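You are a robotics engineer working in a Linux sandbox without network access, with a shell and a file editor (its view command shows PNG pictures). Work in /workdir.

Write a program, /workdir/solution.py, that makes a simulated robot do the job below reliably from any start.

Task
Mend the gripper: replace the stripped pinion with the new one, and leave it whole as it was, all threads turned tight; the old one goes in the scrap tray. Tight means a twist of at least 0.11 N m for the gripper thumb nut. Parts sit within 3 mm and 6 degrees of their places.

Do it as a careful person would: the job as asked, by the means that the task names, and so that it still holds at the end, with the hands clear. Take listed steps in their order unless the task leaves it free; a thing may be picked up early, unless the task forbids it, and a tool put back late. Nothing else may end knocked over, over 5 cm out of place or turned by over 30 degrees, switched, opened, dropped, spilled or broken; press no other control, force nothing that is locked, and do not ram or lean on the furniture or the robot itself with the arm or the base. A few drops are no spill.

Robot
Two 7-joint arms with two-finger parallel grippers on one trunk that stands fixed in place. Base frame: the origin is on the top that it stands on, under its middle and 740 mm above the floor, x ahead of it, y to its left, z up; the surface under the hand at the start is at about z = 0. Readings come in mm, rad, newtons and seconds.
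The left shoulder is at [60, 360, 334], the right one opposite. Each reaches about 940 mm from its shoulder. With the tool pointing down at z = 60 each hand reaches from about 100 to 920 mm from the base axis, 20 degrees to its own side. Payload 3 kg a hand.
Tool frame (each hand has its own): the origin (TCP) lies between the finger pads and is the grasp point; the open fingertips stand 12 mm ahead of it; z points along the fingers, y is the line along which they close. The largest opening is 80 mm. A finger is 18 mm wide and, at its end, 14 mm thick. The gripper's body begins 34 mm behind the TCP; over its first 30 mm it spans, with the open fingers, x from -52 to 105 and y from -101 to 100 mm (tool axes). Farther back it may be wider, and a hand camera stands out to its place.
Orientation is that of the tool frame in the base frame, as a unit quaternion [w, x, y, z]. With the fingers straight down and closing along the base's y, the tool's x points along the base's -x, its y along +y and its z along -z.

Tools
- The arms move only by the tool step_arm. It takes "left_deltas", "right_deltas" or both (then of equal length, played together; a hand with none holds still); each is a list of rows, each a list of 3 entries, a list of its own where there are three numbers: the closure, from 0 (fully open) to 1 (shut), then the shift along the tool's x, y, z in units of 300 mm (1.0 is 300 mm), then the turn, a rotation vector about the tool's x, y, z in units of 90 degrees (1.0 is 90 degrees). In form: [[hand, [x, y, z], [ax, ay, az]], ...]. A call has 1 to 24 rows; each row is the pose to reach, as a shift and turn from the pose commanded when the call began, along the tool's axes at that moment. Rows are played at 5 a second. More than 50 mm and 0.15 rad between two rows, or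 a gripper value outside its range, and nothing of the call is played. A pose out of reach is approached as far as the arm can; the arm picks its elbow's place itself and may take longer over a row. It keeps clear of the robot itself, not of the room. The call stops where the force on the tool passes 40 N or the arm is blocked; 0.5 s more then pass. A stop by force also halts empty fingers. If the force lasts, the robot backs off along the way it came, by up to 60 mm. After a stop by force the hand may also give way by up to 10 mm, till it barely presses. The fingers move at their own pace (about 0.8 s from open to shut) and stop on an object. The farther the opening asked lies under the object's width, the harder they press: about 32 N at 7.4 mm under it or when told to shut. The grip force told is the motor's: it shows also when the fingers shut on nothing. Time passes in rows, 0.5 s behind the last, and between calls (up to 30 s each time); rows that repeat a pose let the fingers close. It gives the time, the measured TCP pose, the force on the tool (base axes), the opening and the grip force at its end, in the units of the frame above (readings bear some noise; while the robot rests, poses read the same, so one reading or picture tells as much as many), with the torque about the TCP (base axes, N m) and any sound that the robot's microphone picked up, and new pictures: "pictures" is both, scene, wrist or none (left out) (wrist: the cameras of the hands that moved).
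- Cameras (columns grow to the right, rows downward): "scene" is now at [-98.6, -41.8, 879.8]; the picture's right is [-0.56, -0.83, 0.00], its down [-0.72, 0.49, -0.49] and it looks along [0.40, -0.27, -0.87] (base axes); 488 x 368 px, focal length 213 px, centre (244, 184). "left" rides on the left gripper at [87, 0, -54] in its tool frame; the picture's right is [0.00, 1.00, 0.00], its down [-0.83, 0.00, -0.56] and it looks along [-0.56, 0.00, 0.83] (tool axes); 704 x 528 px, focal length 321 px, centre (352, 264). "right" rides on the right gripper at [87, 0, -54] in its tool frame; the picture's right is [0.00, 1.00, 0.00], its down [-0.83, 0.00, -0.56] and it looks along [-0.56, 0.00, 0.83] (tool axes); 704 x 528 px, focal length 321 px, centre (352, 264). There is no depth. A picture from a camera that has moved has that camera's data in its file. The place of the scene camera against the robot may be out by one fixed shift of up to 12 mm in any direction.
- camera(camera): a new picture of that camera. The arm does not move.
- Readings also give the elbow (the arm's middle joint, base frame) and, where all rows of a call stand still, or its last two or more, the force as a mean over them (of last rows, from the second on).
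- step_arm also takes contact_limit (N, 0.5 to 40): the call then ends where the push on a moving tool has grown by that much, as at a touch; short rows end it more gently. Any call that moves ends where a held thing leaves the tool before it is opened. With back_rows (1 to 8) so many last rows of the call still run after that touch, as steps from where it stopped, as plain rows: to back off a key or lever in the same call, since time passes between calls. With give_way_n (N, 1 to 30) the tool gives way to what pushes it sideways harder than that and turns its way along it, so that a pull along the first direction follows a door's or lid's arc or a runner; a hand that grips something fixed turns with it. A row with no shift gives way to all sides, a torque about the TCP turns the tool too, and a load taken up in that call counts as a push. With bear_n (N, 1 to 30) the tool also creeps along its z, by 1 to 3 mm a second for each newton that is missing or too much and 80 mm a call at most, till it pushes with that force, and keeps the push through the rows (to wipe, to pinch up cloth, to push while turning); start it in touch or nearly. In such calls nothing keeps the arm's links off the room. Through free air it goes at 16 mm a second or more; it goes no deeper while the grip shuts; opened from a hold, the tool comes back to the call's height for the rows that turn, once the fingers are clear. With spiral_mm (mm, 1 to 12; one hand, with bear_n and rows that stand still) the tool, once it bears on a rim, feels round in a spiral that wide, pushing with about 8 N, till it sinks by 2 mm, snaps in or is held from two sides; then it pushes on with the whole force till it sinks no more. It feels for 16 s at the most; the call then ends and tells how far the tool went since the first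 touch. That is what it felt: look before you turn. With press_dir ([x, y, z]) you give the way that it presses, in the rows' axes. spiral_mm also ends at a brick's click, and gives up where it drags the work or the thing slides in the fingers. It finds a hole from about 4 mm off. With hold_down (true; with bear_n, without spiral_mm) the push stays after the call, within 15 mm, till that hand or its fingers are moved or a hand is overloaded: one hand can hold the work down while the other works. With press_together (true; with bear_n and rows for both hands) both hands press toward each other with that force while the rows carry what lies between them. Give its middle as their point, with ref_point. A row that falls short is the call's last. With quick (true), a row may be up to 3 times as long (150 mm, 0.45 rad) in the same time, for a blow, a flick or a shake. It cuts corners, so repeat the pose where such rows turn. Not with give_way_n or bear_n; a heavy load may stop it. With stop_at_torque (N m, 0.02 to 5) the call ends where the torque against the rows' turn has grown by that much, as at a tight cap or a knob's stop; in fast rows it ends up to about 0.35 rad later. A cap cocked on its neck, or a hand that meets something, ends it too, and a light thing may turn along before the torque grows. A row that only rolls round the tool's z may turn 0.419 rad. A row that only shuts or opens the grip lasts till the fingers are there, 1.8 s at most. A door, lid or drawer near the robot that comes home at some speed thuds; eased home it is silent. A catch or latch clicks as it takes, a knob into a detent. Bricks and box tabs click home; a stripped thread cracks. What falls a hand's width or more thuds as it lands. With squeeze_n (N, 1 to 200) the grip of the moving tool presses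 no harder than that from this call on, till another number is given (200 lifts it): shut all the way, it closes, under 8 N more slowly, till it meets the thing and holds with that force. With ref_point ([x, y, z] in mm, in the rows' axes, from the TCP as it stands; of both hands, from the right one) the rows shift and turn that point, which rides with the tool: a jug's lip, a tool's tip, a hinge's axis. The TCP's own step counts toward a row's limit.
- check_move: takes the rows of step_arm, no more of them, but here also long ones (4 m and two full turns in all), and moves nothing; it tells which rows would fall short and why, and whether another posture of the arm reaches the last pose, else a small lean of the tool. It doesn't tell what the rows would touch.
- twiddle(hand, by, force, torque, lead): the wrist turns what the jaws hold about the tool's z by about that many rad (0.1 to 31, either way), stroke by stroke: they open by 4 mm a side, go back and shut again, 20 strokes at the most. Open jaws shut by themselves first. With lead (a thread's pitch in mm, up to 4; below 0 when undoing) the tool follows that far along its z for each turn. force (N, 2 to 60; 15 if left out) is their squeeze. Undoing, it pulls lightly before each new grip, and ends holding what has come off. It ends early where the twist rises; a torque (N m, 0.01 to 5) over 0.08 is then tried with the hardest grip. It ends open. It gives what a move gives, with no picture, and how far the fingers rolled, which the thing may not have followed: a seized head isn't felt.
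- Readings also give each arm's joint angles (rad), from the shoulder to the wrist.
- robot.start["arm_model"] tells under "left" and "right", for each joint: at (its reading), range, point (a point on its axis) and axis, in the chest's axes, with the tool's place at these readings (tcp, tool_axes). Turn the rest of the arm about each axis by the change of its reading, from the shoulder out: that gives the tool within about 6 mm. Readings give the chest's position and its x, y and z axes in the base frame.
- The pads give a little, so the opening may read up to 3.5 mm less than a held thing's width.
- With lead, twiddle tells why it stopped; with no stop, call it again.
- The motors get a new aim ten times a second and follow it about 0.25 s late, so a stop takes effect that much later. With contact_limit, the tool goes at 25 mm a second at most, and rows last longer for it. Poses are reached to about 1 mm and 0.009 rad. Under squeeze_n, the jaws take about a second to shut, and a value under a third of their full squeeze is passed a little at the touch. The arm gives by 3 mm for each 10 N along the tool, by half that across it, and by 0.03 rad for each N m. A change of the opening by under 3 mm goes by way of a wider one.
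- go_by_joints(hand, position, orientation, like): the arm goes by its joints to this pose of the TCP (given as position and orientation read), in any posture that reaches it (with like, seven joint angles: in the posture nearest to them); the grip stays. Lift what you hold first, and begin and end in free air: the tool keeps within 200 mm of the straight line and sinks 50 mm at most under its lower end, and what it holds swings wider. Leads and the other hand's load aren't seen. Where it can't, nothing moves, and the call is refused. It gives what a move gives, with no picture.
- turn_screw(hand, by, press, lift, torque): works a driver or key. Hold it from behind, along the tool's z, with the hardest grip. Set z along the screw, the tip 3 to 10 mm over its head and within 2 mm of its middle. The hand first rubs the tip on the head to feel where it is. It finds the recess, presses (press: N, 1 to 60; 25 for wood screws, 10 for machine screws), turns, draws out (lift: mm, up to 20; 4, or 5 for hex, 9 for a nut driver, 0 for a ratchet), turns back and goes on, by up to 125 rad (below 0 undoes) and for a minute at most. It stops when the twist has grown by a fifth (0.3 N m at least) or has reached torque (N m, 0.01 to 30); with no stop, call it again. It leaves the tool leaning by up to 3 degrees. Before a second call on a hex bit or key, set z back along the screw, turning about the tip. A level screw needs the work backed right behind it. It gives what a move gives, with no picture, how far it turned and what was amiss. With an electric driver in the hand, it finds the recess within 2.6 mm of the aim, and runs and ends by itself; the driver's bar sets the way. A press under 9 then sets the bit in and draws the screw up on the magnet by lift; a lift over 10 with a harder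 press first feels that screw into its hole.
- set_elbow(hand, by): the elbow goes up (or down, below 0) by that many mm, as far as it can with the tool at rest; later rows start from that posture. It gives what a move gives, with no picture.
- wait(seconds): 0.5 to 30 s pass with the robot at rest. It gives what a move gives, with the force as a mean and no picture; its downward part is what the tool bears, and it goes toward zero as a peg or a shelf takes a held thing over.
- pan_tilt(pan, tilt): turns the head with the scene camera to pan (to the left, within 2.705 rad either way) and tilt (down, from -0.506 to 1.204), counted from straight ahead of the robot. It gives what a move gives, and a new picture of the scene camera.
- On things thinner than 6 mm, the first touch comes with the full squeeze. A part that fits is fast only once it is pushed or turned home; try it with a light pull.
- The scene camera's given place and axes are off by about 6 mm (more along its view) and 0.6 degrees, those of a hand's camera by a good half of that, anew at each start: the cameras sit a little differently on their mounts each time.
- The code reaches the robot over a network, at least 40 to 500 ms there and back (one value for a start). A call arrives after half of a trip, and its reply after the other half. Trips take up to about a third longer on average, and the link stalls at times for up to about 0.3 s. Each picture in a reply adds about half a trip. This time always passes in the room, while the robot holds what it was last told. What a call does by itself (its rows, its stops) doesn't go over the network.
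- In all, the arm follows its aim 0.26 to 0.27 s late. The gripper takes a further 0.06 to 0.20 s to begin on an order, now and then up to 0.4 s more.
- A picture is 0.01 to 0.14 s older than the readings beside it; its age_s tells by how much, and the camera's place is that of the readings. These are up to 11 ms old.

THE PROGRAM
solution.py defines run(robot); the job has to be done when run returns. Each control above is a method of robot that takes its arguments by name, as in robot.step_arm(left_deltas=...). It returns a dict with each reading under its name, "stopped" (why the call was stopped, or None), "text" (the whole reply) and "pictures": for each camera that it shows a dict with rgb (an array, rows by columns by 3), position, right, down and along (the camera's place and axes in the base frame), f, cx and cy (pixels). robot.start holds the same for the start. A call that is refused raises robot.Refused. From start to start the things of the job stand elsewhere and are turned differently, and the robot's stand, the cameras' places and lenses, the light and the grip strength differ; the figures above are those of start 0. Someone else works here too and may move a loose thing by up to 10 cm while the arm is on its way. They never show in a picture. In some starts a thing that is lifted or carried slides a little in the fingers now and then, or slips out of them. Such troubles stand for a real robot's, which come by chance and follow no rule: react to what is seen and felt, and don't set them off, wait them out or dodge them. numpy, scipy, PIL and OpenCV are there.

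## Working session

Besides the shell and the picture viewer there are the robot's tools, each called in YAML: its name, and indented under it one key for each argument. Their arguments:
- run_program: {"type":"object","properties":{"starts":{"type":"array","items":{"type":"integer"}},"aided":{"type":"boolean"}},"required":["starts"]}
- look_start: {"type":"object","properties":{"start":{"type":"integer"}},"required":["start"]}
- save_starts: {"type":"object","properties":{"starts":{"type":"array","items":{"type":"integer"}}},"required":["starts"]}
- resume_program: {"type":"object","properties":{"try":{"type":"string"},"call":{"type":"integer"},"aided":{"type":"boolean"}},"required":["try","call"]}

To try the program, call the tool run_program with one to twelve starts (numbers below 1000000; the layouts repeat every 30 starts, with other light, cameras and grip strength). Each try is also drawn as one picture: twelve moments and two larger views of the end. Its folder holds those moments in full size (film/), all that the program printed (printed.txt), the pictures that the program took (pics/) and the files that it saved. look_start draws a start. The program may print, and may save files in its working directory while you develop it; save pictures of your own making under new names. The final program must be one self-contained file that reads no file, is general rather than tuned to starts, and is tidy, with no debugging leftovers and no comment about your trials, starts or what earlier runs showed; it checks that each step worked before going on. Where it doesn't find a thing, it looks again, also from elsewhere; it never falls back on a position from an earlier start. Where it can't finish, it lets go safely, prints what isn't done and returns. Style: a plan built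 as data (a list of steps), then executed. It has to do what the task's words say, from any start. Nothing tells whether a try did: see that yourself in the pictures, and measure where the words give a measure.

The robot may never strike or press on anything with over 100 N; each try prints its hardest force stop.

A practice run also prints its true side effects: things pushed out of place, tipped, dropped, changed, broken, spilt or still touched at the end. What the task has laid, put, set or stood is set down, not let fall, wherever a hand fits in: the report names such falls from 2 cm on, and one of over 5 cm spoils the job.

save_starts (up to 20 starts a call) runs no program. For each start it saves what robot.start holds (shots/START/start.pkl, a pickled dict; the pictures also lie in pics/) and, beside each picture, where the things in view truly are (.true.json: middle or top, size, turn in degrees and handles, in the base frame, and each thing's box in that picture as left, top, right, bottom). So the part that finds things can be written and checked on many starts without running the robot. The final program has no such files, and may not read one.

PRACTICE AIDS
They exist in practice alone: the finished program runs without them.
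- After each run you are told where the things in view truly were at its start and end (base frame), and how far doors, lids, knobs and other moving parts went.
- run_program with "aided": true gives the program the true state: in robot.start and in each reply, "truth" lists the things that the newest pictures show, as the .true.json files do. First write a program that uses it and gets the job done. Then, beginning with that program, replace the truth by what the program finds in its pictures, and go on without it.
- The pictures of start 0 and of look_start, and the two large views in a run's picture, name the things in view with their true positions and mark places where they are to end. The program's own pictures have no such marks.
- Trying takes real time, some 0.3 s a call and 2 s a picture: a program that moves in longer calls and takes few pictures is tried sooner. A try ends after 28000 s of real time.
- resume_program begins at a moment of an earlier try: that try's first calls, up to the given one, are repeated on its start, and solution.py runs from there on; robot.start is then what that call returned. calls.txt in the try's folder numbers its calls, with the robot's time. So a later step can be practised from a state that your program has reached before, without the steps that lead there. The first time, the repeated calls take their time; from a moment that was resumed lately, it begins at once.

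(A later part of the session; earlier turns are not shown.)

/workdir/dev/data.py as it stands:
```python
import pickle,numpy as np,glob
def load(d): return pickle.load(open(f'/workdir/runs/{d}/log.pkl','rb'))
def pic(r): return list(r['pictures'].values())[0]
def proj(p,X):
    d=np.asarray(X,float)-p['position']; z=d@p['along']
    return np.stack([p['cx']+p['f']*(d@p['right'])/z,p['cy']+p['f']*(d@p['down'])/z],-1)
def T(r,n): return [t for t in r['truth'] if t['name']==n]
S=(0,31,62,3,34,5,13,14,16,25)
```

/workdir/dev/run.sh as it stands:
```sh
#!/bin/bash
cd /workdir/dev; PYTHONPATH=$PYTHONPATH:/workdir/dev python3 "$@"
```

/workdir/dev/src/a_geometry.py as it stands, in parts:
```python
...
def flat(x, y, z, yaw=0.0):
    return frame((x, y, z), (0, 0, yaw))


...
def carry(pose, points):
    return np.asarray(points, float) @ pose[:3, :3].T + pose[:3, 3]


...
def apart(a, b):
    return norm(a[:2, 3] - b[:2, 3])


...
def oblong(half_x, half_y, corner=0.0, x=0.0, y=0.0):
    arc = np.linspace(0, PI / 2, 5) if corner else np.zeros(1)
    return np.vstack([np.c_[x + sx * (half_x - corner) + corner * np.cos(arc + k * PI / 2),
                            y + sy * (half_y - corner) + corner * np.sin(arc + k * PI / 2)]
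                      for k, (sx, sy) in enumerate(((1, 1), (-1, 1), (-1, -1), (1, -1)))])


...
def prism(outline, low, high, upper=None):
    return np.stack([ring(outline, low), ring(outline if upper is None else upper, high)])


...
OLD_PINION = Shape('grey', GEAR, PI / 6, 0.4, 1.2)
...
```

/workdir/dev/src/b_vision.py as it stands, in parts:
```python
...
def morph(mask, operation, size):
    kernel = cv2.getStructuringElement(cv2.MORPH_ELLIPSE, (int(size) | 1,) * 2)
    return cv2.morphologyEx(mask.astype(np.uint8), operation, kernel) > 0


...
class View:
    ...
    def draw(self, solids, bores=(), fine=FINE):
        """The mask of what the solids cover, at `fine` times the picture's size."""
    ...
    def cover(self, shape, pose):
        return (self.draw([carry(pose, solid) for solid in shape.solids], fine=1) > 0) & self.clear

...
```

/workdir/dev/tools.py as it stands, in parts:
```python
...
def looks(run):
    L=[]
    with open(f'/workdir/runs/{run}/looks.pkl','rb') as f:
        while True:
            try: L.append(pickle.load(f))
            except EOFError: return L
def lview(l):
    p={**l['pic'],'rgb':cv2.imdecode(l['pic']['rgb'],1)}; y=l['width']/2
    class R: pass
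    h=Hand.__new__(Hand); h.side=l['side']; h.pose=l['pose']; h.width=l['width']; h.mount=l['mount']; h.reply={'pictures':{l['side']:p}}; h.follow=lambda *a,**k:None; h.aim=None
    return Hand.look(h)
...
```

View /tmp/m1.png

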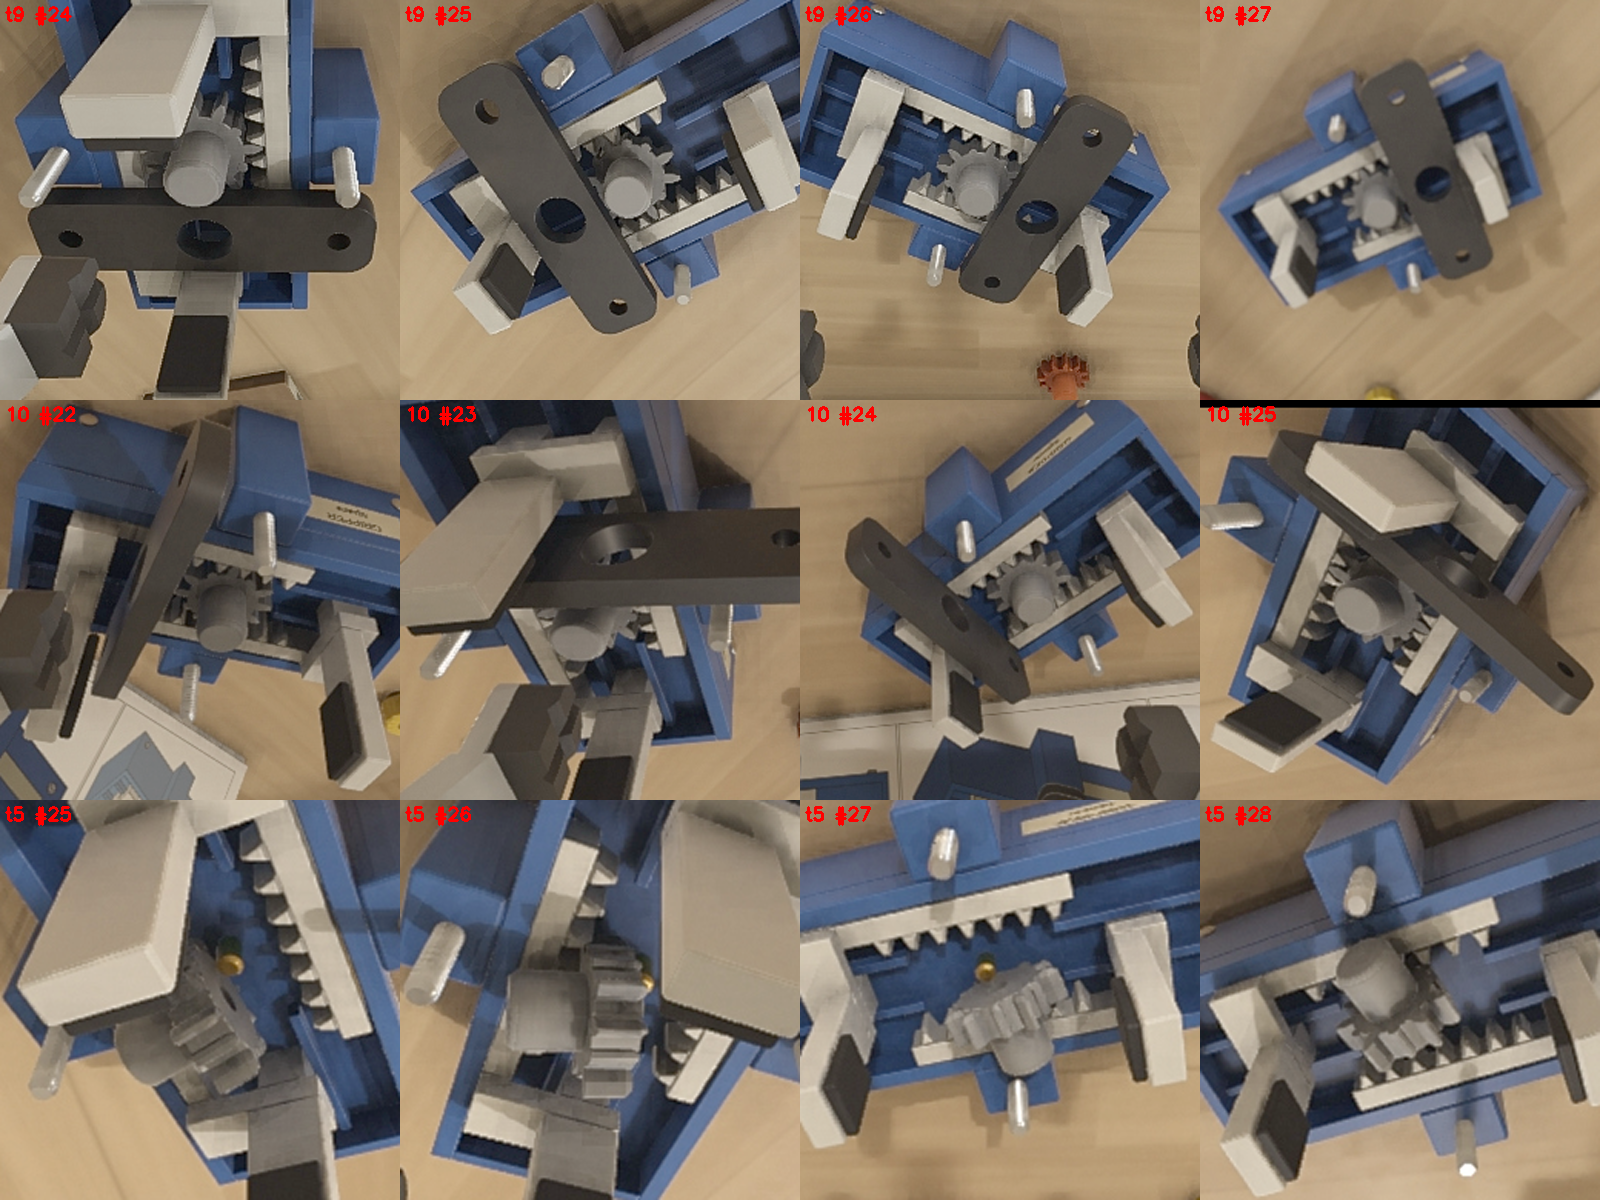

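```bash
cd /workdir/dev; grep -B4 "passed its" /workdir/runs/030_start1/out.txt | grep -v "   x " | sed 's/   */ /g' | cut -c1-190 | head -24; grep -B6 -m1 "out of reach" /workdir/runs/030_start8/out.txt | sed 's/   */ /g' | cut -c1-190; cat > t.py <<'E'
from tools import *
for l in looks('030_start7'):
    if l['n'] in (18,19): print(l['n'],l['pose'][:3,3],[(t['centre'],t['yaw']) for t in l['truth'] if 'nut' in t['name']])
import pickle
s=pickle.load(open(glob.glob('/workdir/shots/*/start.pkl')[0],'rb'))
for j in s['arm_model']['left']['joints'] if 'joints' in s['arm_model']['left'] else s['arm_model']['left']: print(j)
# tints of old pinion against jaws
for d in sorted(glob.glob('/workdir/runs/029_*'))+sorted(glob.glob('/workdir/runs/017_*')):
    for l in looks(d.split('/')[-1]):
        tr={t['name']:t for t in l['truth']}
        if 'stripped pinion' in tr and tr['stripped pinion']['centre'][2]==48 and l['load'] is None and l['parts']['bearing bridge'] is not None and apart(l['pose'],l['housing'])<10:
            v=lview(l); H=l['housing']
            log=np.log(cv2.GaussianBlur(v.rgb,(0,0),.8)+6); t=np.stack([log[...,0]-log[...,1],log[...,1]-log[...,2],log[...,1]]); t-=np.median(t[:,v.colours['wood']>0],1)[:,None,None]
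            f=np.stack([-t[0]-t[1],t[2]])
            m=morph(v.cover(OLD_PINION,H@flat(0,0,36)),cv2.MORPH_ERODE,5)&(v.colours['grey']>0)
            w=(v.colours['grey']>0)&(v.draw([carry(H,prism(oblong(50,24),40,47))],fine=1)>0)&~morph(v.cover(OLD_PINION,H@flat(0,0,36)),cv2.MORPH_DILATE,7); w=morph(w,cv2.MORPH_ERODE,5)
            print(d[-11:],'pin cool',np.percentile(f[0][m],(10,50,90)),'light',np.percentile(f[1][m],(10,50,90)),'| rack',np.percentile(f[0][w],(10,50,90)),np.percentile(f[1][w],(10,50,90))); break
E
./run.sh t.py
```

```text
1679.6 c947 find stripped pinion
1709.7 c959 examine stripped pinion [302.5 -55.6 0. ] -> False q0.15 #154 (302.5 -55.6 0.0 y-0.0 t0) err[ 2.5 -0.6 -36. ] y-3 T0 rel[-1. 1. 48.] 
1723.2 c964 ! {} row 12 (left hand): the force on the tool passed it [569.8, -118.2, 339.4] yaw -0.72 F [-0.6, -0.6, 0.3] w 80.0
1723.2 c964 retreat 
1725.2 c966 ! {} row 2 (left hand): the force on the tool passed its [570.6, -100.3, 341.0] yaw -0.71 F [-2.0, -1.5, 0.9] w 80.0
1725.2 c966 FAULT put the stripped pinion in the scrap tray stopped in row 2 (left hand): the force on the tool passed its limit at 40 N (the readings are from after the stop); the commanded
1725.2 c966 recover 
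1726.5 c967 retreat 
1728.5 c969 ! {} row 3 (left hand): the force on the tool passed its [575.1, -59.9, 345.1] yaw -0.65 F [-0.2, 0.5, 0.1] w 80.0
1728.5 c969 FAULT free the hand stopped in row 3 (left hand): the force on the tool passed its limit at 40 N (the readings are from after the stop); the commanded pose is now the measured on
1728.5 c969 recover 
1729.7 c970 retreat 
1731.5 c972 ! {} row 2 (left hand): the force on the tool passed its [577.0, -42.3, 345.1] yaw -0.63 F [-1.0, 0.9, 0.1] w 80.0
1731.5 c972 FAULT free the hand stopped in row 2 (left hand): the force on the tool passed its limit at 40 N (the readings are from after the stop); the commanded pose is now the measured on
1731.5 c972 recover 
1732.7 c973 retreat 
1734.6 c975 ! {} row 2 (left hand): the force on the tool passed its [578.0, -30.8, 346.4] yaw -0.62 F [0.0, 0.4, -0.2] w 80.0
1734.6 c975 FAULT free the hand stopped in row 2 (left hand): the force on the tool passed its limit at 40 N (the readings are from after the stop); the commanded pose is now the measured on
 245.7 c169 pick_up first thumb nut
 252.1 c173 track first thumb nut . -> True q0.98 #21 (231.9 -51.6 16.4 y-7.6 t177) err[-0.3 0. 0.4] y0 T180 
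 258.5 c177 lift first thumb nut (231.9 -51.6 16.4 y-7.6 t177) -> None w22.6 hold[4. 0. 4.1] inhand155 lean23
 258.5 c177 put_down 
 259.4 c178 check_hold . -> None q0.69 #22 hold[3.5 0. 5.4] err[-0.5 -0.1 -0.5] y0 T180
 268.2 c183 ! {'contact_limit': 2.5} [203.6, -40.1, 31.0] yaw -1.18 F [-0.6, 0.3, -0.2] w 22.6
 268.2 c183 FAULT regain first thumb nut 1 a pose was out of reach
18 [299.4  79.1 135.1] [([300.0, 78.0, 69.0], 100.0), ([376.0, 53.0, 63.0], -108.0)]
19 [300.2  78.2 136.1] [([300.0, 78.0, 125.0], -80.0), ([224.0, 104.0, 63.0], 71.0)]
at
range
point
axis
slides
tcp
tool_axes
029_start60 pin cool [0.38 0.44 0.5 ] light [-1.28 -0.43 -0.09] | rack [0.3  0.38 0.43] [-0.41  0.13  0.35]
029_start63 pin cool [0.4  0.47 0.5 ] light [-1.11 -0.67 -0.32] | rack [0.36 0.39 0.46] [-1.13 -0.24  0.39]
029_start68 pin cool [0.42 0.45 0.51] light [-0.96 -0.32 -0.  ] | rack [0.36 0.4  0.45] [-0.78  0.26  0.43]
029_start73 pin cool [0.38 0.44 0.52] light [-1.32 -0.41 -0.05] | rack [0.3  0.38 0.41] [-0.45  0.11  0.32]
029_start75 pin cool [0.41 0.46 0.51] light [-1.17 -0.42 -0.06] | rack [0.29 0.38 0.46] [-0.56  0.05  0.38]
029_start77 pin cool [0.41 0.46 0.51] light [-1.05 -0.37 -0.05] | rack [0.32 0.39 0.44] [-0.35  0.14  0.37]
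029_start79 pin cool [0.41 0.45 0.5 ] light [-1.11 -0.36  0.05] | rack [0.3  0.4  0.43] [-0.58  0.21  0.44]
029_start82 pin cool [0.39 0.44 0.5 ] light [-0.79 -0.37 -0.06] | rack [0.33 0.37 0.43] [-0.24  0.15  0.29]
029_start86 pin cool [0.38 0.46 0.52] light [-1.23 -0.42 -0.1 ] | rack [0.3  0.39 0.42] [-0.47  0.16  0.34]
029_start87 pin cool [0.38 0.43 0.5 ] light [-1.27 -0.44 -0.1 ] | rack [0.29 0.37 0.42] [-0.64  0.04  0.29]
/017_start1 pin cool [0.4  0.46 0.53] light [-1.19 -0.47 -0.03] | rack [0.26 0.35 0.4 ] [-0.63 -0.01  0.29]
017_start13 pin cool [0.39 0.44 0.51] light [-1.27 -0.44 -0.03] | rack [0.32 0.39 0.41] [-0.36  0.15  0.34]
017_start16 pin cool [0.41 0.45 0.5 ] light [-0.78 -0.37 -0.09] | rack [0.35 0.38 0.42] [-0.23  0.2   0.35]
017_start21 pin cool [0.39 0.44 0.58] light [-1.53 -0.55 -0.08] | rack [0.26 0.37 0.41] [-0.69  0.08  0.31]
017_start26 pin cool [0.38 0.44 0.52] light [-1.19 -0.42 -0.11] | rack [0.3  0.38 0.43] [-0.46  0.15  0.34]
017_start29 pin cool [0.36 0.41 0.53] light [-1.47 -0.63 -0.01] | rack [0.25 0.35 0.38] [-0.7  -0.07  0.32]
/017_start5 pin cool [0.37 0.42 0.48] light [-1.27 -0.4  -0.05] | rack [0.27 0.38 0.41] [-0.67  0.12  0.33]
/017_start9 pin cool [0.33 0.4  0.47] light [-1.36 -0.51  0.04] | rack [0.25 0.35 0.37] [-0.69 -0.    0.32]
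```

```bash
cd /workdir; python3 - <<'E'
import cv2,glob,numpy as np
a=cv2.imread(sorted(glob.glob('runs/030_start1/film/*'))[-1]); print(a.shape)
b=cv2.imread('runs/030_start1/film.png'); print(b.shape)
cv2.imwrite('/tmp/m1.png',b[-int(b.shape[0]*.45):])
E
cat layouts.py | head -20; python3 layouts.py 2>/dev/null | head -40
```

```text
(400, 640, 3)
(1000, 1280, 3)
import json,pickle
for s in range(30):
    t=json.load(open(f'shots/{s}/pics/000_scene.true.json'))['things']
    d=pickle.load(open(f'shots/{s}/start.pkl','rb'))
    o=[]
    for x in t:
        if x['name'] in('gripper housing','pinion','scrap tray','pinion board','gripper leaflet'):
            o.append("%s(%d,%d,%d|%d)"%(x['name'].split()[-1][:4],*x['centre'],x['yaw']))
    print(s,' '.join(o),'L',[int(v) for v in d['left_position']],'R',[int(v) for v in d['right_position']], len(t))
0 hous(319,-293,33|-58) pini(313,-39,12|91) leaf(579,-127,133|-93) tray(344,-510,12|-80) boar(384,56,7|-117) L [581, -103, 312] R [377, -510, 288] 12
1 hous(302,-53,33|-117) pini(140,-175,12|50) leaf(493,-269,133|-90) tray(262,-230,12|-164) boar(290,132,7|-110) L [565, 46, 296] R [467, -336, 275] 11
2 hous(309,-117,33|-106) pini(324,54,12|74) leaf(553,-140,133|-92) boar(344,151,7|-100) L [558, 44, 275] R [364, -408, 336] 11
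3 hous(317,46,33|-77) pini(313,392,12|135) leaf(591,64,133|-83) tray(389,-225,12|-95) boar(370,282,7|-94) L [534, 204, 312] R [585, -251, 266] 9
4 hous(209,-229,33|-95) pini(258,-16,12|122) leaf(527,-102,133|-88) tray(286,-404,12|-62) boar(321,88,7|-82) L [635, -64, 253] R [412, -458, 338] 9
5 hous(281,36,33|-87) pini(451,9,12|89) leaf(599,38,133|-92) boar(407,287,7|-103) L [511, 266, 348] R [603, -222, 348] 8
6 hous(248,20,33|-105) pini(374,96,12|-120) leaf(605,-72,133|-82) boar(363,233,7|-75) tray(331,-148,12|80) L [552, 190, 275] R [486, -217, 340] 9
7 hous(337,62,33|-112) pini(147,83,12|-45) leaf(555,12,133|-89) boar(301,231,7|-115) L [562, 280, 333] R [644, -231, 298] 8
8 hous(333,-118,33|-81) pini(278,67,20|168) leaf(540,-232,133|-91) tray(255,-387,12|-68) boar(313,97,7|-100) L [569, 3, 308] R [476, -468, 335] 10
9 hous(285,74,33|-132) pini(471,136,12|-60) leaf(616,54,133|-87) boar(400,300,7|-97) tray(326,-187,12|-99) L [622, 299, 299] R [626, -235, 296] 9
10 hous(329,56,33|-73) pini(197,106,12|-105) leaf(547,37,133|-86) boar(296,337,7|-79) L [529, 284, 316] R [622, -164, 338] 8
11 hous(322,-161,33|-144) tray(323,-404,12|-61) leaf(550,-230,133|-90) boar(306,85,7|-74) L [540, -34, 359] R [485, -500, 280] 8
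12 hous(305,-65,33|-104) pini(105,-154,12|-27) leaf(503,-140,133|-92) tray(265,-397,12|-103) boar(302,141,7|-108) L [557, 45, 279] R [412, -395, 342] 11
13 hous(123,126,33|-146) pini(414,248,12|130) leaf(591,205,133|-95) tray(362,102,12|-78) boar(362,426,7|-59) L [445, 495, 357] R [521, 34, 323] 9
14 hous(405,-162,33|-96) pini(405,135,20|-91) leaf(576,-206,133|-90) tray(387,-382,12|-114) boar(371,130,7|-96) L [520, -12, 275] R [439, -435, 315] 12
15 hous(309,-292,33|-127) pini(417,-92,12|-154) leaf(573,-166,133|-93) tray(400,-499,12|-110) boar(353,36,7|-89) L [566, -114, 338] R [450, -498, 320] 10
16 hous(350,34,33|-74) pini(404,271,17|130) boar(348,290,7|-90) leaf(612,-17,133|-88) tray(292,-209,12|-83) L [498, 247, 259] R [475, -194, 351] 11
17 hous(211,-191,33|-95) leaf(521,-269,133|-86) tray(294,-393,12|-112) L [565, -11, 351] R [418, -520, 361] 7
18 hous(319,-122,33|-80) pini(301,60,12|66) leaf(607,-173,133|-88) tray(384,-459,12|-52) boar(404,69,7|-117) L [606, -24, 327] R [471, -471, 338] 9
19 hous(228,35,33|-92) pini(380,92,12|136) leaf(556,144,133|-95) tray(251,-155,12|-102) boar(293,325,7|-118) L [607, 318, 292] R [524, -206, 293] 11
20 hous(291,-113,33|-102) pini(287,6,12|34) leaf(580,-28,133|-94) tray(323,-388,12|-103) boar(363,126,7|-121) L [553, -87, 324] R [454, -469, 361] 11
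21 hous(301,62,33|-88) pini(321,357,20|167) leaf(600,80,133|-90) tray(331,-122,12|-91) boar(369,382,7|-101) L [577, 383, 336] R [552, -189, 257] 11
22 hous(368,-104,33|-66) pini(334,92,17|146) leaf(600,-69,133|-95) tray(346,-342,12|-65) boar(341,148,7|-80) L [514, -15, 334] R [418, -371, 296] 12
23 hous(308,-100,33|-56) pini(231,115,12|73) leaf(545,-212,133|-84) tray(286,-276,12|-1) boar(311,134,7|-97) L [604, 67, 334] R [508, -434, 336] 9
24 hous(285,3,33|-56) pini(414,9,12|-74) leaf(597,56,133|-96) tray(403,-235,12|-89) boar(365,311,7|-82) L [569, 200, 341] R [595, -315, 340] 9
25 hous(141,-125,33|-98) pini(311,81,12|-117) leaf(598,-182,133|-90) tray(341,-283,12|-82) boar(356,235,7|-123) L [482, -48, 265] R [436, -537, 349] 11
26 hous(170,-170,33|-60) pini(342,-193,12|100) tray(375,-451,12|-71) leaf(604,-185,133|-99) boar(353,35,7|-96) L [525, -9, 340] R [453, -496, 302] 11
27 hous(360,-152,33|-124) pini(330,140,20|-109) leaf(595,-76,133|-88) tray(344,-410,12|-76) boar(345,110,7|-87) L [557, -45, 349] R [307, -414, 345] 12
28 hous(316,-118,33|-89) pini(323,143,17|-67) leaf(579,-216,133|-75) tray(320,-403,12|-82) boar(370,107,7|-113) L [612, 3, 298] R [414, -507, 361] 9
29 hous(177,-110,33|-87) pini(168,152,12|56) leaf(501,-96,133|-93) tray(310,-110,12|65) boar(276,178,7|-112) L [546, -8, 291] R [389, -539, 323] 11
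```

View /tmp/m1.png

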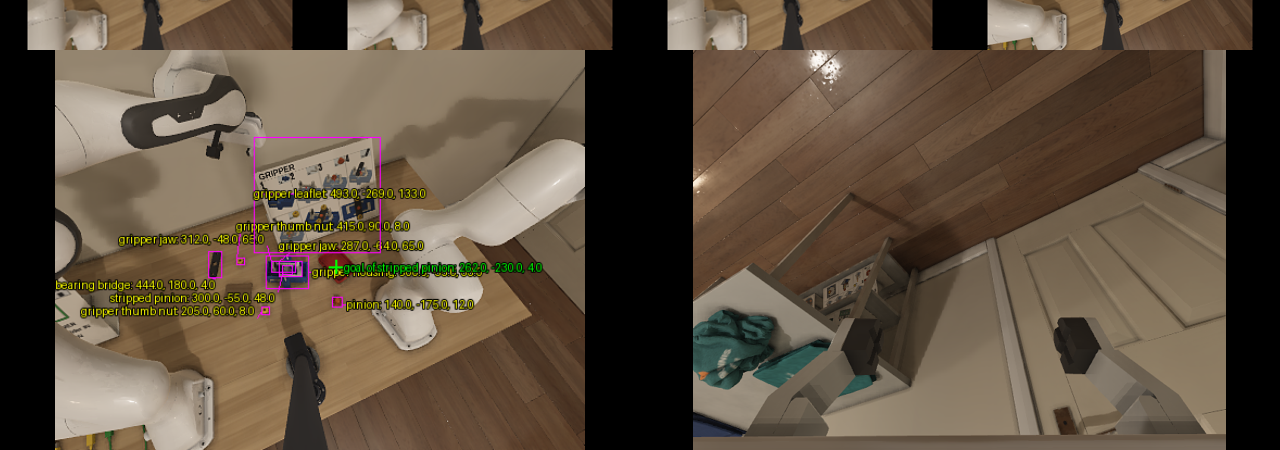

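```bash
cd /workdir/dev; cat > t.py <<'E'
from tools import *
import os
n=0
for d in sorted(glob.glob('/workdir/runs/0*_start*')):
    if not os.path.exists(d+'/looks.pkl'): continue
    try: L=looks(d.split('/')[-1])
    except Exception as e: continue
    last={}; n+=1; held=set()
    for l in L:
        if l['load']: held.add(l['load'])
        for t in l['truth']:
            nm=t['name']
            if nm in ('gripper housing','scrap tray','pinion board','gripper leaflet') or (nm=='pinion' and 'new pinion' not in held and l['load'] is None):
                c=np.array(t['centre'])
                if nm in last and norm(c-last[nm])>25: print(d[-12:],l['n'],round(l['t']),nm,last[nm],c)
                last[nm]=c
print(n)
E
./run.sh t.py; grep -c "find " /workdir/runs/0[12]*/out.txt | awk -F: '$2>1' | sed 's,/workdir/runs/,,' | tr '\n' ' '
```

```text
/017_start13 32 522 pinion [414. 248.  12.] [428. 313.  12.]
/017_start29 31 498 pinion [168. 152.  12.] [203. 237.  12.]
s/030_start7 19 265 gripper housing [338.  66.  33.] [262.  91.  33.]
52
014_start13/out.txt:2 017_start26/out.txt:4 017_start29/out.txt:2 017_start3/out.txt:4 017_start5/out.txt:2 022_start33/out.txt:5 022_start41/out.txt:2 022_start45/out.txt:2 027_start33/out.txt:2 029_start60/out.txt:3 029_start63/out.txt:6 029_start68/out.txt:8 029_start73/out.txt:2 029_start86/out.txt:2 
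```

```bash
cd /workdir/dev; ls; wc -l src/*; cat b.sh; cat src/a_geometry.py
```

```text
b.sh
base.py
cal0.py
cal007.pkl
data.py
dbg.py
dims.py
dr.sh
drop.py
e30.py
e31.py
e32.py
ed.py
exp1.py
exp2.py
feat.py
hand.py
mech1.py
mech2.py
mech3.py
mont.py
o.sh
r.py
run.sh
shapes.py
sm.py
src
src_014
src_017
src_029
t.py
t1.py
t10.py
t11.py
t12.py
t14.py
t2.py
t2x.py
t3.py
t30.py
t4.py
t5.py
t6.py
t7.py
t8.py
t9.py
tools.py
v.py
vis.py
vis0.py
x1.py
x2.py
x3.py
x4.py
x5.py
  150 src/a_geometry.py
  273 src/b_vision.py
  259 src/c_hand.py
  815 src/d_job.py
 1497 total
#!/bin/bash
# b.sh: clean build; b.sh dbg.py [more]: with tracing
cd /workdir/dev; cat src/*.py "$@" > ../solution.py; cd ..; python3 -c "import solution" && wc -l solution.py
"""Mend the gripper on the bench: put the new pinion in place of the stripped one.

The hand cameras find the things by colour and measure them by fitting their outlines.
Lengths are in mm and angles in rad; a pose is a 4 x 4 matrix in the base frame.
"""
from dataclasses import dataclass
from functools import cache
from itertools import chain, islice, product

import cv2
import numpy as np
from numpy.linalg import inv, norm
from scipy import ndimage
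from scipy.optimize import least_squares
from scipy.spatial.transform import Rotation

PI = np.pi


class Fault(Exception):
    """A step has not worked out; it may be tried again."""


class Halt(Fault):
    """The arm has stopped short of its aim."""


# ---------------------------------------------------------------- Poses

def frame(position=(0, 0, 0), turn=(0, 0, 0)):
    pose = np.eye(4)
    pose[:3, :3] = Rotation.from_rotvec(turn).as_matrix()
    pose[:3, 3] = position
    return pose


def flat(x, y, z, yaw=0.0):
    return frame((x, y, z), (0, 0, yaw))


def pointing(position, yaw, pitch=0.0):
    """A tool that points down; at yaw 0 its camera is on the robot's side."""
    return flat(*position, yaw) @ frame(turn=(0, PI + pitch, 0))


def raised(pose, by):
    return frame((0, 0, by)) @ pose


def drawn_back(tool, by):
    return tool @ frame((0, 0, -by))


def carry(pose, points):
    return np.asarray(points, float) @ pose[:3, :3].T + pose[:3, 3]


def heading(pose):
    return np.arctan2(-pose[0, 1], pose[1, 1])


def tilt(pose):
    return np.arccos(np.clip(pose[2, 2], -1, 1))


def rotvec(pose):
    return Rotation.from_matrix(pose[:3, :3]).as_rotvec()


def apart(a, b):
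    return norm(a[:2, 3] - b[:2, 3])


def alike(a, b, shift, turn):
    return norm(a[:3, 3] - b[:3, 3]) < shift and norm(rotvec(inv(a) @ b)) < turn


def wrap(angle, period=2 * PI):
    return (angle + period / 2) % period - period / 2


# ---------------------------------------------------------------- Shapes

def circle(radius, x=0.0):
    angles = np.arange(24) * PI / 12
    return np.c_[x + radius * np.cos(angles), radius * np.sin(angles)]


def oblong(half_x, half_y, corner=0.0, x=0.0, y=0.0):
    arc = np.linspace(0, PI / 2, 5) if corner else np.zeros(1)
    return np.vstack([np.c_[x + sx * (half_x - corner) + corner * np.cos(arc + k * PI / 2),
                            y + sy * (half_y - corner) + corner * np.sin(arc + k * PI / 2)]
                      for k, (sx, sy) in enumerate(((1, 1), (-1, 1), (-1, -1), (1, -1)))])


def ring(outline, z):
    return np.c_[outline, np.full(len(outline), z)]


def prism(outline, low, high, upper=None):
    return np.stack([ring(outline, low), ring(outline if upper is None else upper, high)])


def sides(corners):
    return list(zip(corners, np.roll(corners, 1, 0)))


def along_edges(edges, spacing):
    """Points along the edges, and the edges' direction at each."""
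    points, tangents = [], []
    for a, b in edges:
        n = int(np.ceil(norm(b - a) / spacing))
        points += [a + (b - a) * (i + 0.5) / n for i in range(n)]
        tangents += [(b - a) / norm(b - a)] * n
    return np.array(points), np.array(tangents)


class Shape:
    """A thing's looks: convex solids of one colour, with bores through them and sharp rims on them.

    It looks the same again after a turn by `period` (0: round). `fair` is the share of its
    outline that a picture has to bear out.
    """

    def __init__(self, colour, solids, period, fair, spacing, bores=(), rims=()):
        self.colour, self.solids, self.bores, self.period, self.fair = colour, solids, bores, period, fair
        self.edges = along_edges([edge for low, high in [*solids, *bores]
                                  for edge in [*zip(low, high), *sides(low), *sides(high)]], spacing)
        self.rims = along_edges([edge for rim in rims for edge in sides(rim)], spacing) if rims else None
        self.points = self.edges[0]
        self.height = self.points[:, 2].max()
        self.middle = np.array([0, 0, self.height / 2])
        self.radius = norm(self.points[:, :2], axis=1).max()
        self.yaws = np.arange(0, period, PI / 12) if period else [0.0]


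TOOTH = np.array([[12.2, -2.05], [14.5, -1.85], [17.3, -0.65], [17.3, 0.65], [14.5, 1.85], [12.2, 2.05]])
GEAR = [prism(circle(12.8), 1, 9.5), prism(circle(7.9), 9.5, 23), prism(circle(7.9), 23, 24.1, circle(6.8)),
        *(carry(flat(0, 0, 0, k * PI / 6), prism(TOOTH, 1, 9.5)) for k in range(12))]
NEW_PINION = Shape('orange', GEAR, PI / 6, 0.55, 1.2)
OLD_PINION = Shape('grey', GEAR, PI / 6, 0.4, 1.2)
NUT = Shape('yellow', [prism(circle(7), 0, 5.5), prism(circle(11.85), 5.5, 15.2),
                       prism(circle(11.85), 15.2, 15.9, circle(11.1))], 0, 0.42, 1.5)
BRIDGE = Shape('black', [prism(oblong(50, 14, 6), 0.3, 7.7)], PI, 0.4, 2,
               bores=[prism(circle(radius, x), 0.3, 7.7) for radius, x in ((3.5, -40), (8.3, 0), (3.5, 40))])
HOUSING = Shape('blue', [prism(oblong(69.6, 30.5), 0.2, 47), prism(oblong(11.6, 49.5), 0.2, 47)], PI, 0.33, 3,
                rims=[ring(oblong(69.8, 30.6), 47), ring(oblong(66, 25.4), 47)])
JAW = Shape('white', [prism(oblong(4, 9, x=42), 93.5, 94)], 2 * PI, 0.42, 1)
TRAY = Shape('red', [prism(oblong(60, 45, 10), 0, 24)], PI, 0.35, 3)
```

```bash
cd /workdir/dev; cat src/c_hand.py
```

```text
# ---------------------------------------------------------------- Moving

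class Hand:
    """One arm. `aim` is the pose last commanded, `pose` the one last measured.

    `load` is the part in its fingers, `hold` that part's pose in the tool frame and `held` its width there.
    """
    OPEN = 80

    def __init__(self, robot, side):
        self.robot, self.side = robot, side
        self.outward = 1 if side == 'left' else -1
        self.shoulder = np.array([60.0, 360.0 * self.outward])
        self.mount, self.calibrated = np.eye(4), False
        self.rest = pointing((510, 360 * self.outward, 380), 0)
        self.load = self.hold = self.held = None
        self.read(robot.start)
        self.aim, self.opening = self.pose, self.OPEN

    def read(self, reply):
        w, x, y, z = reply[self.side + '_orientation']
        self.pose = frame(reply[self.side + '_position'], Rotation.from_quat([x, y, z, w]).as_rotvec())
        self.width, self.push = reply[self.side + '_grip_width'], reply[self.side + '_wrist_force'][2]
        self.joints, self.reply = reply[self.side + '_joint angles'], reply

    def polar(self, point):
        """A point's distance and bearing from the shoulder, and its height."""
        x, y = point[:2] - self.shoulder
        return np.array([np.hypot(x, y), np.arctan2(y, x), point[2]])

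    def point(self, distance, bearing, z):
        return np.r_[self.shoulder + distance * np.array([np.cos(bearing), np.sin(bearing)]), z]

    def easy_yaw(self, point):
        """The yaw at which the last joint is in the middle of its range."""
        return self.polar(point)[1] - self.outward * PI / 4

    def yaw(self, pose):
        easy = self.easy_yaw(pose[:3, 3])
        return easy + wrap(heading(pose) - easy)

    def eased(self, pose):
        """The nearest pose at which the arm moves freely, in a list; an empty one if it does so here."""
        place = self.polar(pose[:3, 3])
        free = np.clip(place, (340, -1.0, 0), (640, 1.0, 500))
        return [] if np.allclose(place, free) else [frame(self.point(*free) - pose[:3, 3]) @ pose]

    def line(self, start, goal, pace=40):
        """Poses from start to goal, `pace` mm apart, that swing round the shoulder."""
        a, b = self.polar(start[:3, 3]), self.polar(goal[:3, 3])
        spin = self.yaw(goal) - self.yaw(start)
        lean = rotvec(inv(flat(0, 0, 0, spin) @ start) @ goal)
        count = int(max(norm((b - a) * (1, max(a[0], b[0]), 1)) / pace, (abs(spin) + norm(lean)) / 0.14)) + 1
        poses = []
        for t in np.arange(1, count + 1) / count:
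            pose = flat(0, 0, 0, t * spin) @ start @ frame(turn=t * lean)
            pose[:3, 3] = self.point(*(a + t * (b - a)))
            poses.append(pose)
        return poses

    def rows(self, poses, opening):
        steps = [inv(self.aim) @ pose for pose in poses]
        return {self.side + '_deltas': [[1 - opening / self.OPEN, (step[:3, 3] / 300).tolist(),
                                         (rotvec(step) / (PI / 2)).tolist()] for step in steps]}

    def reaches(self, poses):
        some = poses[::-int(np.ceil(len(poses) / 24))][::-1]
        try:
            return 'every row is in reach' in self.robot.check_move(**self.rows(some, self.opening))['text']
        except self.robot.Refused:
            return False

    def follow(self, poses, opening=None, **options):
        """Go through the poses. Tells whether a touch or twist named in `options` ended the move."""
        if opening is not None and not self.load:
            self.opening = opening
        for first in range(0, len(poses), 24):
            some = poses[first:first + 24]
            self.read(self.robot.step_arm(**self.rows(some, self.opening), **options))
            stop, short = self.reply['stopped'] or '', 'out of reach' in self.reply['text']
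            self.aim = self.pose if stop or short or 'bear_n' in options else some[-1]
            if self.load and ('left the tool' in stop or self.width < self.held - 4.5):
                part, self.load = self.load, None
                part.pose, part.known = flat(*self.pose[:2, 3], 0), False
                raise Fault(f'the {part.name} slipped out of the fingers')
            if 'asked' in stop:
                return True
            if stop or short:
                raise Halt(stop or 'a pose was out of reach')
        return False

    def go(self, goal=None, opening=None, pace=40, **options):
        return self.follow(self.line(self.aim, self.aim if goal is None else goal, pace), opening, **options)

    def raise_elbow(self):
        """Much rolling of the wrist lets the elbow creep sideways, which narrows the arm's reach."""
        if abs(self.joints[2]) > 0.9:
            self.read(self.robot.set_elbow(hand=self.side, by=120))

    def unwind(self):
        """Go through free air to the place of rest, into a posture with the elbow on top."""
        self.read(self.robot.go_by_joints(hand=self.side, position=self.rest[:3, 3].tolist(), orientation=[0, 0, 1, 0],
                                          like=[0, -0.25, 0, 2.3, 0, 1.1, 0]))
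        self.aim = self.pose if self.reply['stopped'] else self.rest

    def settle(self, goal):
        """Take out what the arm stands off the goal."""
        for _ in range(5):
            error, twist = goal[:3, 3] - self.pose[:3, 3], rotvec(inv(self.pose) @ goal)
            if norm(error[:2]) < 0.3 and abs(error[2]) < 1 and norm(twist) < 0.008:
                return
            self.go(frame(0.7 * error) @ self.aim @ frame(turn=0.5 * twist))

    def rub(self, goal, width, twist):
        """Bear lightly on the load and rub it round about the goal, so that it sinks in where it fits."""
        centre = raised(goal, self.aim[2, 3] - goal[2, 3])
        pivot = frame((centre @ self.hold)[:3, 3])
        poses = []
        for phase in np.arange(1, 25) * PI / 24:
            swell = np.sqrt(abs(np.sin(phase)))
            offset = flat(*swell * np.array([width * np.cos(7 * phase), width * np.sin(7 * phase), 0, twist * np.sin(4 * phase)]))
            poses.append(pivot @ offset @ inv(pivot) @ centre)
        self.follow(poses, bear_n=4)

    def close_on(self, part, width=None):
        width, opening = width or part.width, self.opening
        self.follow([self.aim] * 2, width - 8.5)
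        if abs(self.width - width) > 3:
            self.go(opening=opening)
            raise Fault(f'the fingers did not close on the {part.name}')
        self.held = width

    def lift_force(self):
        """The mean upward force on the tool at rest."""
        self.follow([self.aim] * 8)
        return self.reply[self.side + '_mean force'][2]

    def look(self):
        self.follow([self.aim], pictures='wrist')
        y = self.width / 2
        finger = [prism(oblong(10.5, 8, y=y + 7.5), -9, 13.5),
                  prism(oblong(12, 14, y=y + 20), -40, -6, oblong(11, 8, y=y + 9))]
        fingers = [carry(self.pose, solid * (1, side, 1)) for solid in finger for side in (1, -1)]
        return View(self.reply['pictures'][self.side], self.mount, fingers)

    def standing(self, spot, yaw, pitch):
        """The tool's pose at which its load, or else a fingertip, comes down on the spot."""
        tool = pointing((0, 0, 0), yaw, pitch)
        lowest = carry(tool, np.vstack([carry(self.hold, self.load.shape.points), [(-10, 0, 14), (10, 0, 14)]]))[:, 2].min()
        x, y, _ = carry(tool @ self.hold, self.load.shape.middle)
        return frame(spot[:3, 3] - (x, y, lowest)) @ tool

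    def clearance(self, pose, opening, tops):
        """How far the hand at this pose stays from the bench and from obstacles, given by their tops."""
        half = opening / 2
        boxes = [(-10, 10, half + 14, 12), (-12, 12, half + 24, -6), (-35, 35, 101, -34), (-52, 105, 50, -34)]
        if self.load:
            x, y, z = carry(self.hold, self.load.shape.points).T
            boxes.append((x.min() - 3, x.max() + 3, abs(y).max() + 3, z.max() + 3))
        x, y, z = carry(inv(pose), tops[norm(tops[:, :2] - pose[:2, 3], axis=1) < 220]).T
        gaps = [np.max([near - x, x - far, abs(y) - wide, z - front], 0).min(initial=99) for near, far, wide, front in boxes]
        lowest = min(carry(pose, ring(oblong((far - near) / 2, wide, x=(far + near) / 2), front))[:, 2].min()
                     for near, far, wide, front in boxes[:4])
        return min(gaps) if lowest > 1.5 else -1


class Strokes:
    """A hand that stands at a thumb nut and turns it, stroke by stroke, between two yaws.

    It presses down all the while, for nothing else keeps the housing from turning along.
    `depth` is how far below its grip it has to aim for that; the arm's give differs with its posture.
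    """

    def __init__(self, hand, nut, top, low, high):
        self.hand, self.nut, self.low, self.high = hand, nut, low, high
        self.top, self.turned, self.halts = top, 0.0, 0
        self.press, self.depth = 17.0, 3.0
        self.place = hand.aim[:3, 3] - (0, 0, top)

    def at(self, yaw, dz=0.0):
        return pointing(self.place + (0, 0, self.top + dz), yaw)

    def roll(self, yaw, step, dz=0.0, rise=0.0, **options):
        hand, start = self.hand, self.hand.yaw(self.hand.aim)
        count = int(abs(yaw - start) / step) + 1
        return hand.follow([self.at(start + (yaw - start) * t, dz + rise * t) for t in np.arange(1, count + 1) / count], **options)

    def bear_down(self, yaw):
        hand = self.hand
        hand.follow([self.at(yaw, -self.depth * share) for share in (0, 0.4, 0.8, 1)], self.nut.width - 8.5)
        if abs(hand.width - self.nut.width) > 3:
            raise Fault(f'the fingers did not close on the {self.nut.name}')
        while hand.push < self.press - 3 and self.depth < 7:
            self.depth += 1
            hand.go(self.at(yaw, -self.depth))
        if hand.push > self.press + 4:
            self.depth -= 1
            hand.go(self.at(yaw, -self.depth))

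    def give_in(self, target):
        """After a halt on the way to the target yaw: press less, or keep short of that place."""
        yaw = self.hand.yaw(self.hand.pose)
        self.halts += 1
        if self.hand.reply['stopped']:
            self.press, self.depth = max(self.press - 2, 13), max(self.depth - 2, 2)
        elif target > yaw:
            self.high = yaw - 0.15
        else:
            self.low = yaw + 0.15
        if self.halts > 5 or self.high - self.low < 0.45:
            raise Fault(f'the hand is hindered in turning the {self.nut.name}')

    def stroke(self, turn, step, **options):
        """One stroke, which undoes the nut if `turn` is above 0. Tells whether the twist ended it."""
        hand, tight = self.hand, False
        start = target = (self.low + self.high - turn) / 2
        hand.raise_elbow()
        try:
            self.roll(start, 0.4)
            self.bear_down(start)
            target = start + turn
            tight = self.roll(target, step, -self.depth, self.top_after(turn) - self.top, **options)
        except Halt:
            self.give_in(target)
        turned = 0 if target == start else hand.yaw(hand.aim) - start
        self.top, self.turned = self.top_after(turned), self.turned + turned
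        hand.go(self.at(hand.yaw(hand.aim)))
        hand.go(opening=self.nut.opening)
        return tight

    def top_after(self, turn):
        return np.clip(self.top + LEAD * turn / (2 * PI), TIGHT_TOP, LOOSE_TOP)

    def wind(self, turns, step, **options):
        end = self.turned + turns * 2 * PI
        while abs(left := end - self.turned) > 0.1:
            if self.stroke(left / np.ceil(abs(left) / (self.high - self.low)), step, **options):
                return True
        return False

    def draw_up(self):
        """Run the nut down: briskly at first, and slowly where it may come snug. Tells whether it did."""
        brisk = max((self.top - TIGHT_TOP) / LEAD - 1.3, 0)
        self.wind(-brisk, 0.4, stop_at_torque=TIGHT[1])
        return self.wind(-3, 0.12, stop_at_torque=SNUG)

    def is_free(self):
        """Lift the nut a little: while the thread still holds, the housing hangs on it."""
        hand, middle = self.hand, self.at((self.low + self.high) / 2)
        hand.go(middle)
        empty = hand.lift_force()
        hand.close_on(self.nut)
        hand.go(raised(middle, 4), pace=2)
        free = hand.lift_force() > empty - 0.9
        if not free:
            hand.go(middle, pace=2)
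            hand.go(opening=self.nut.opening)
        return free
```

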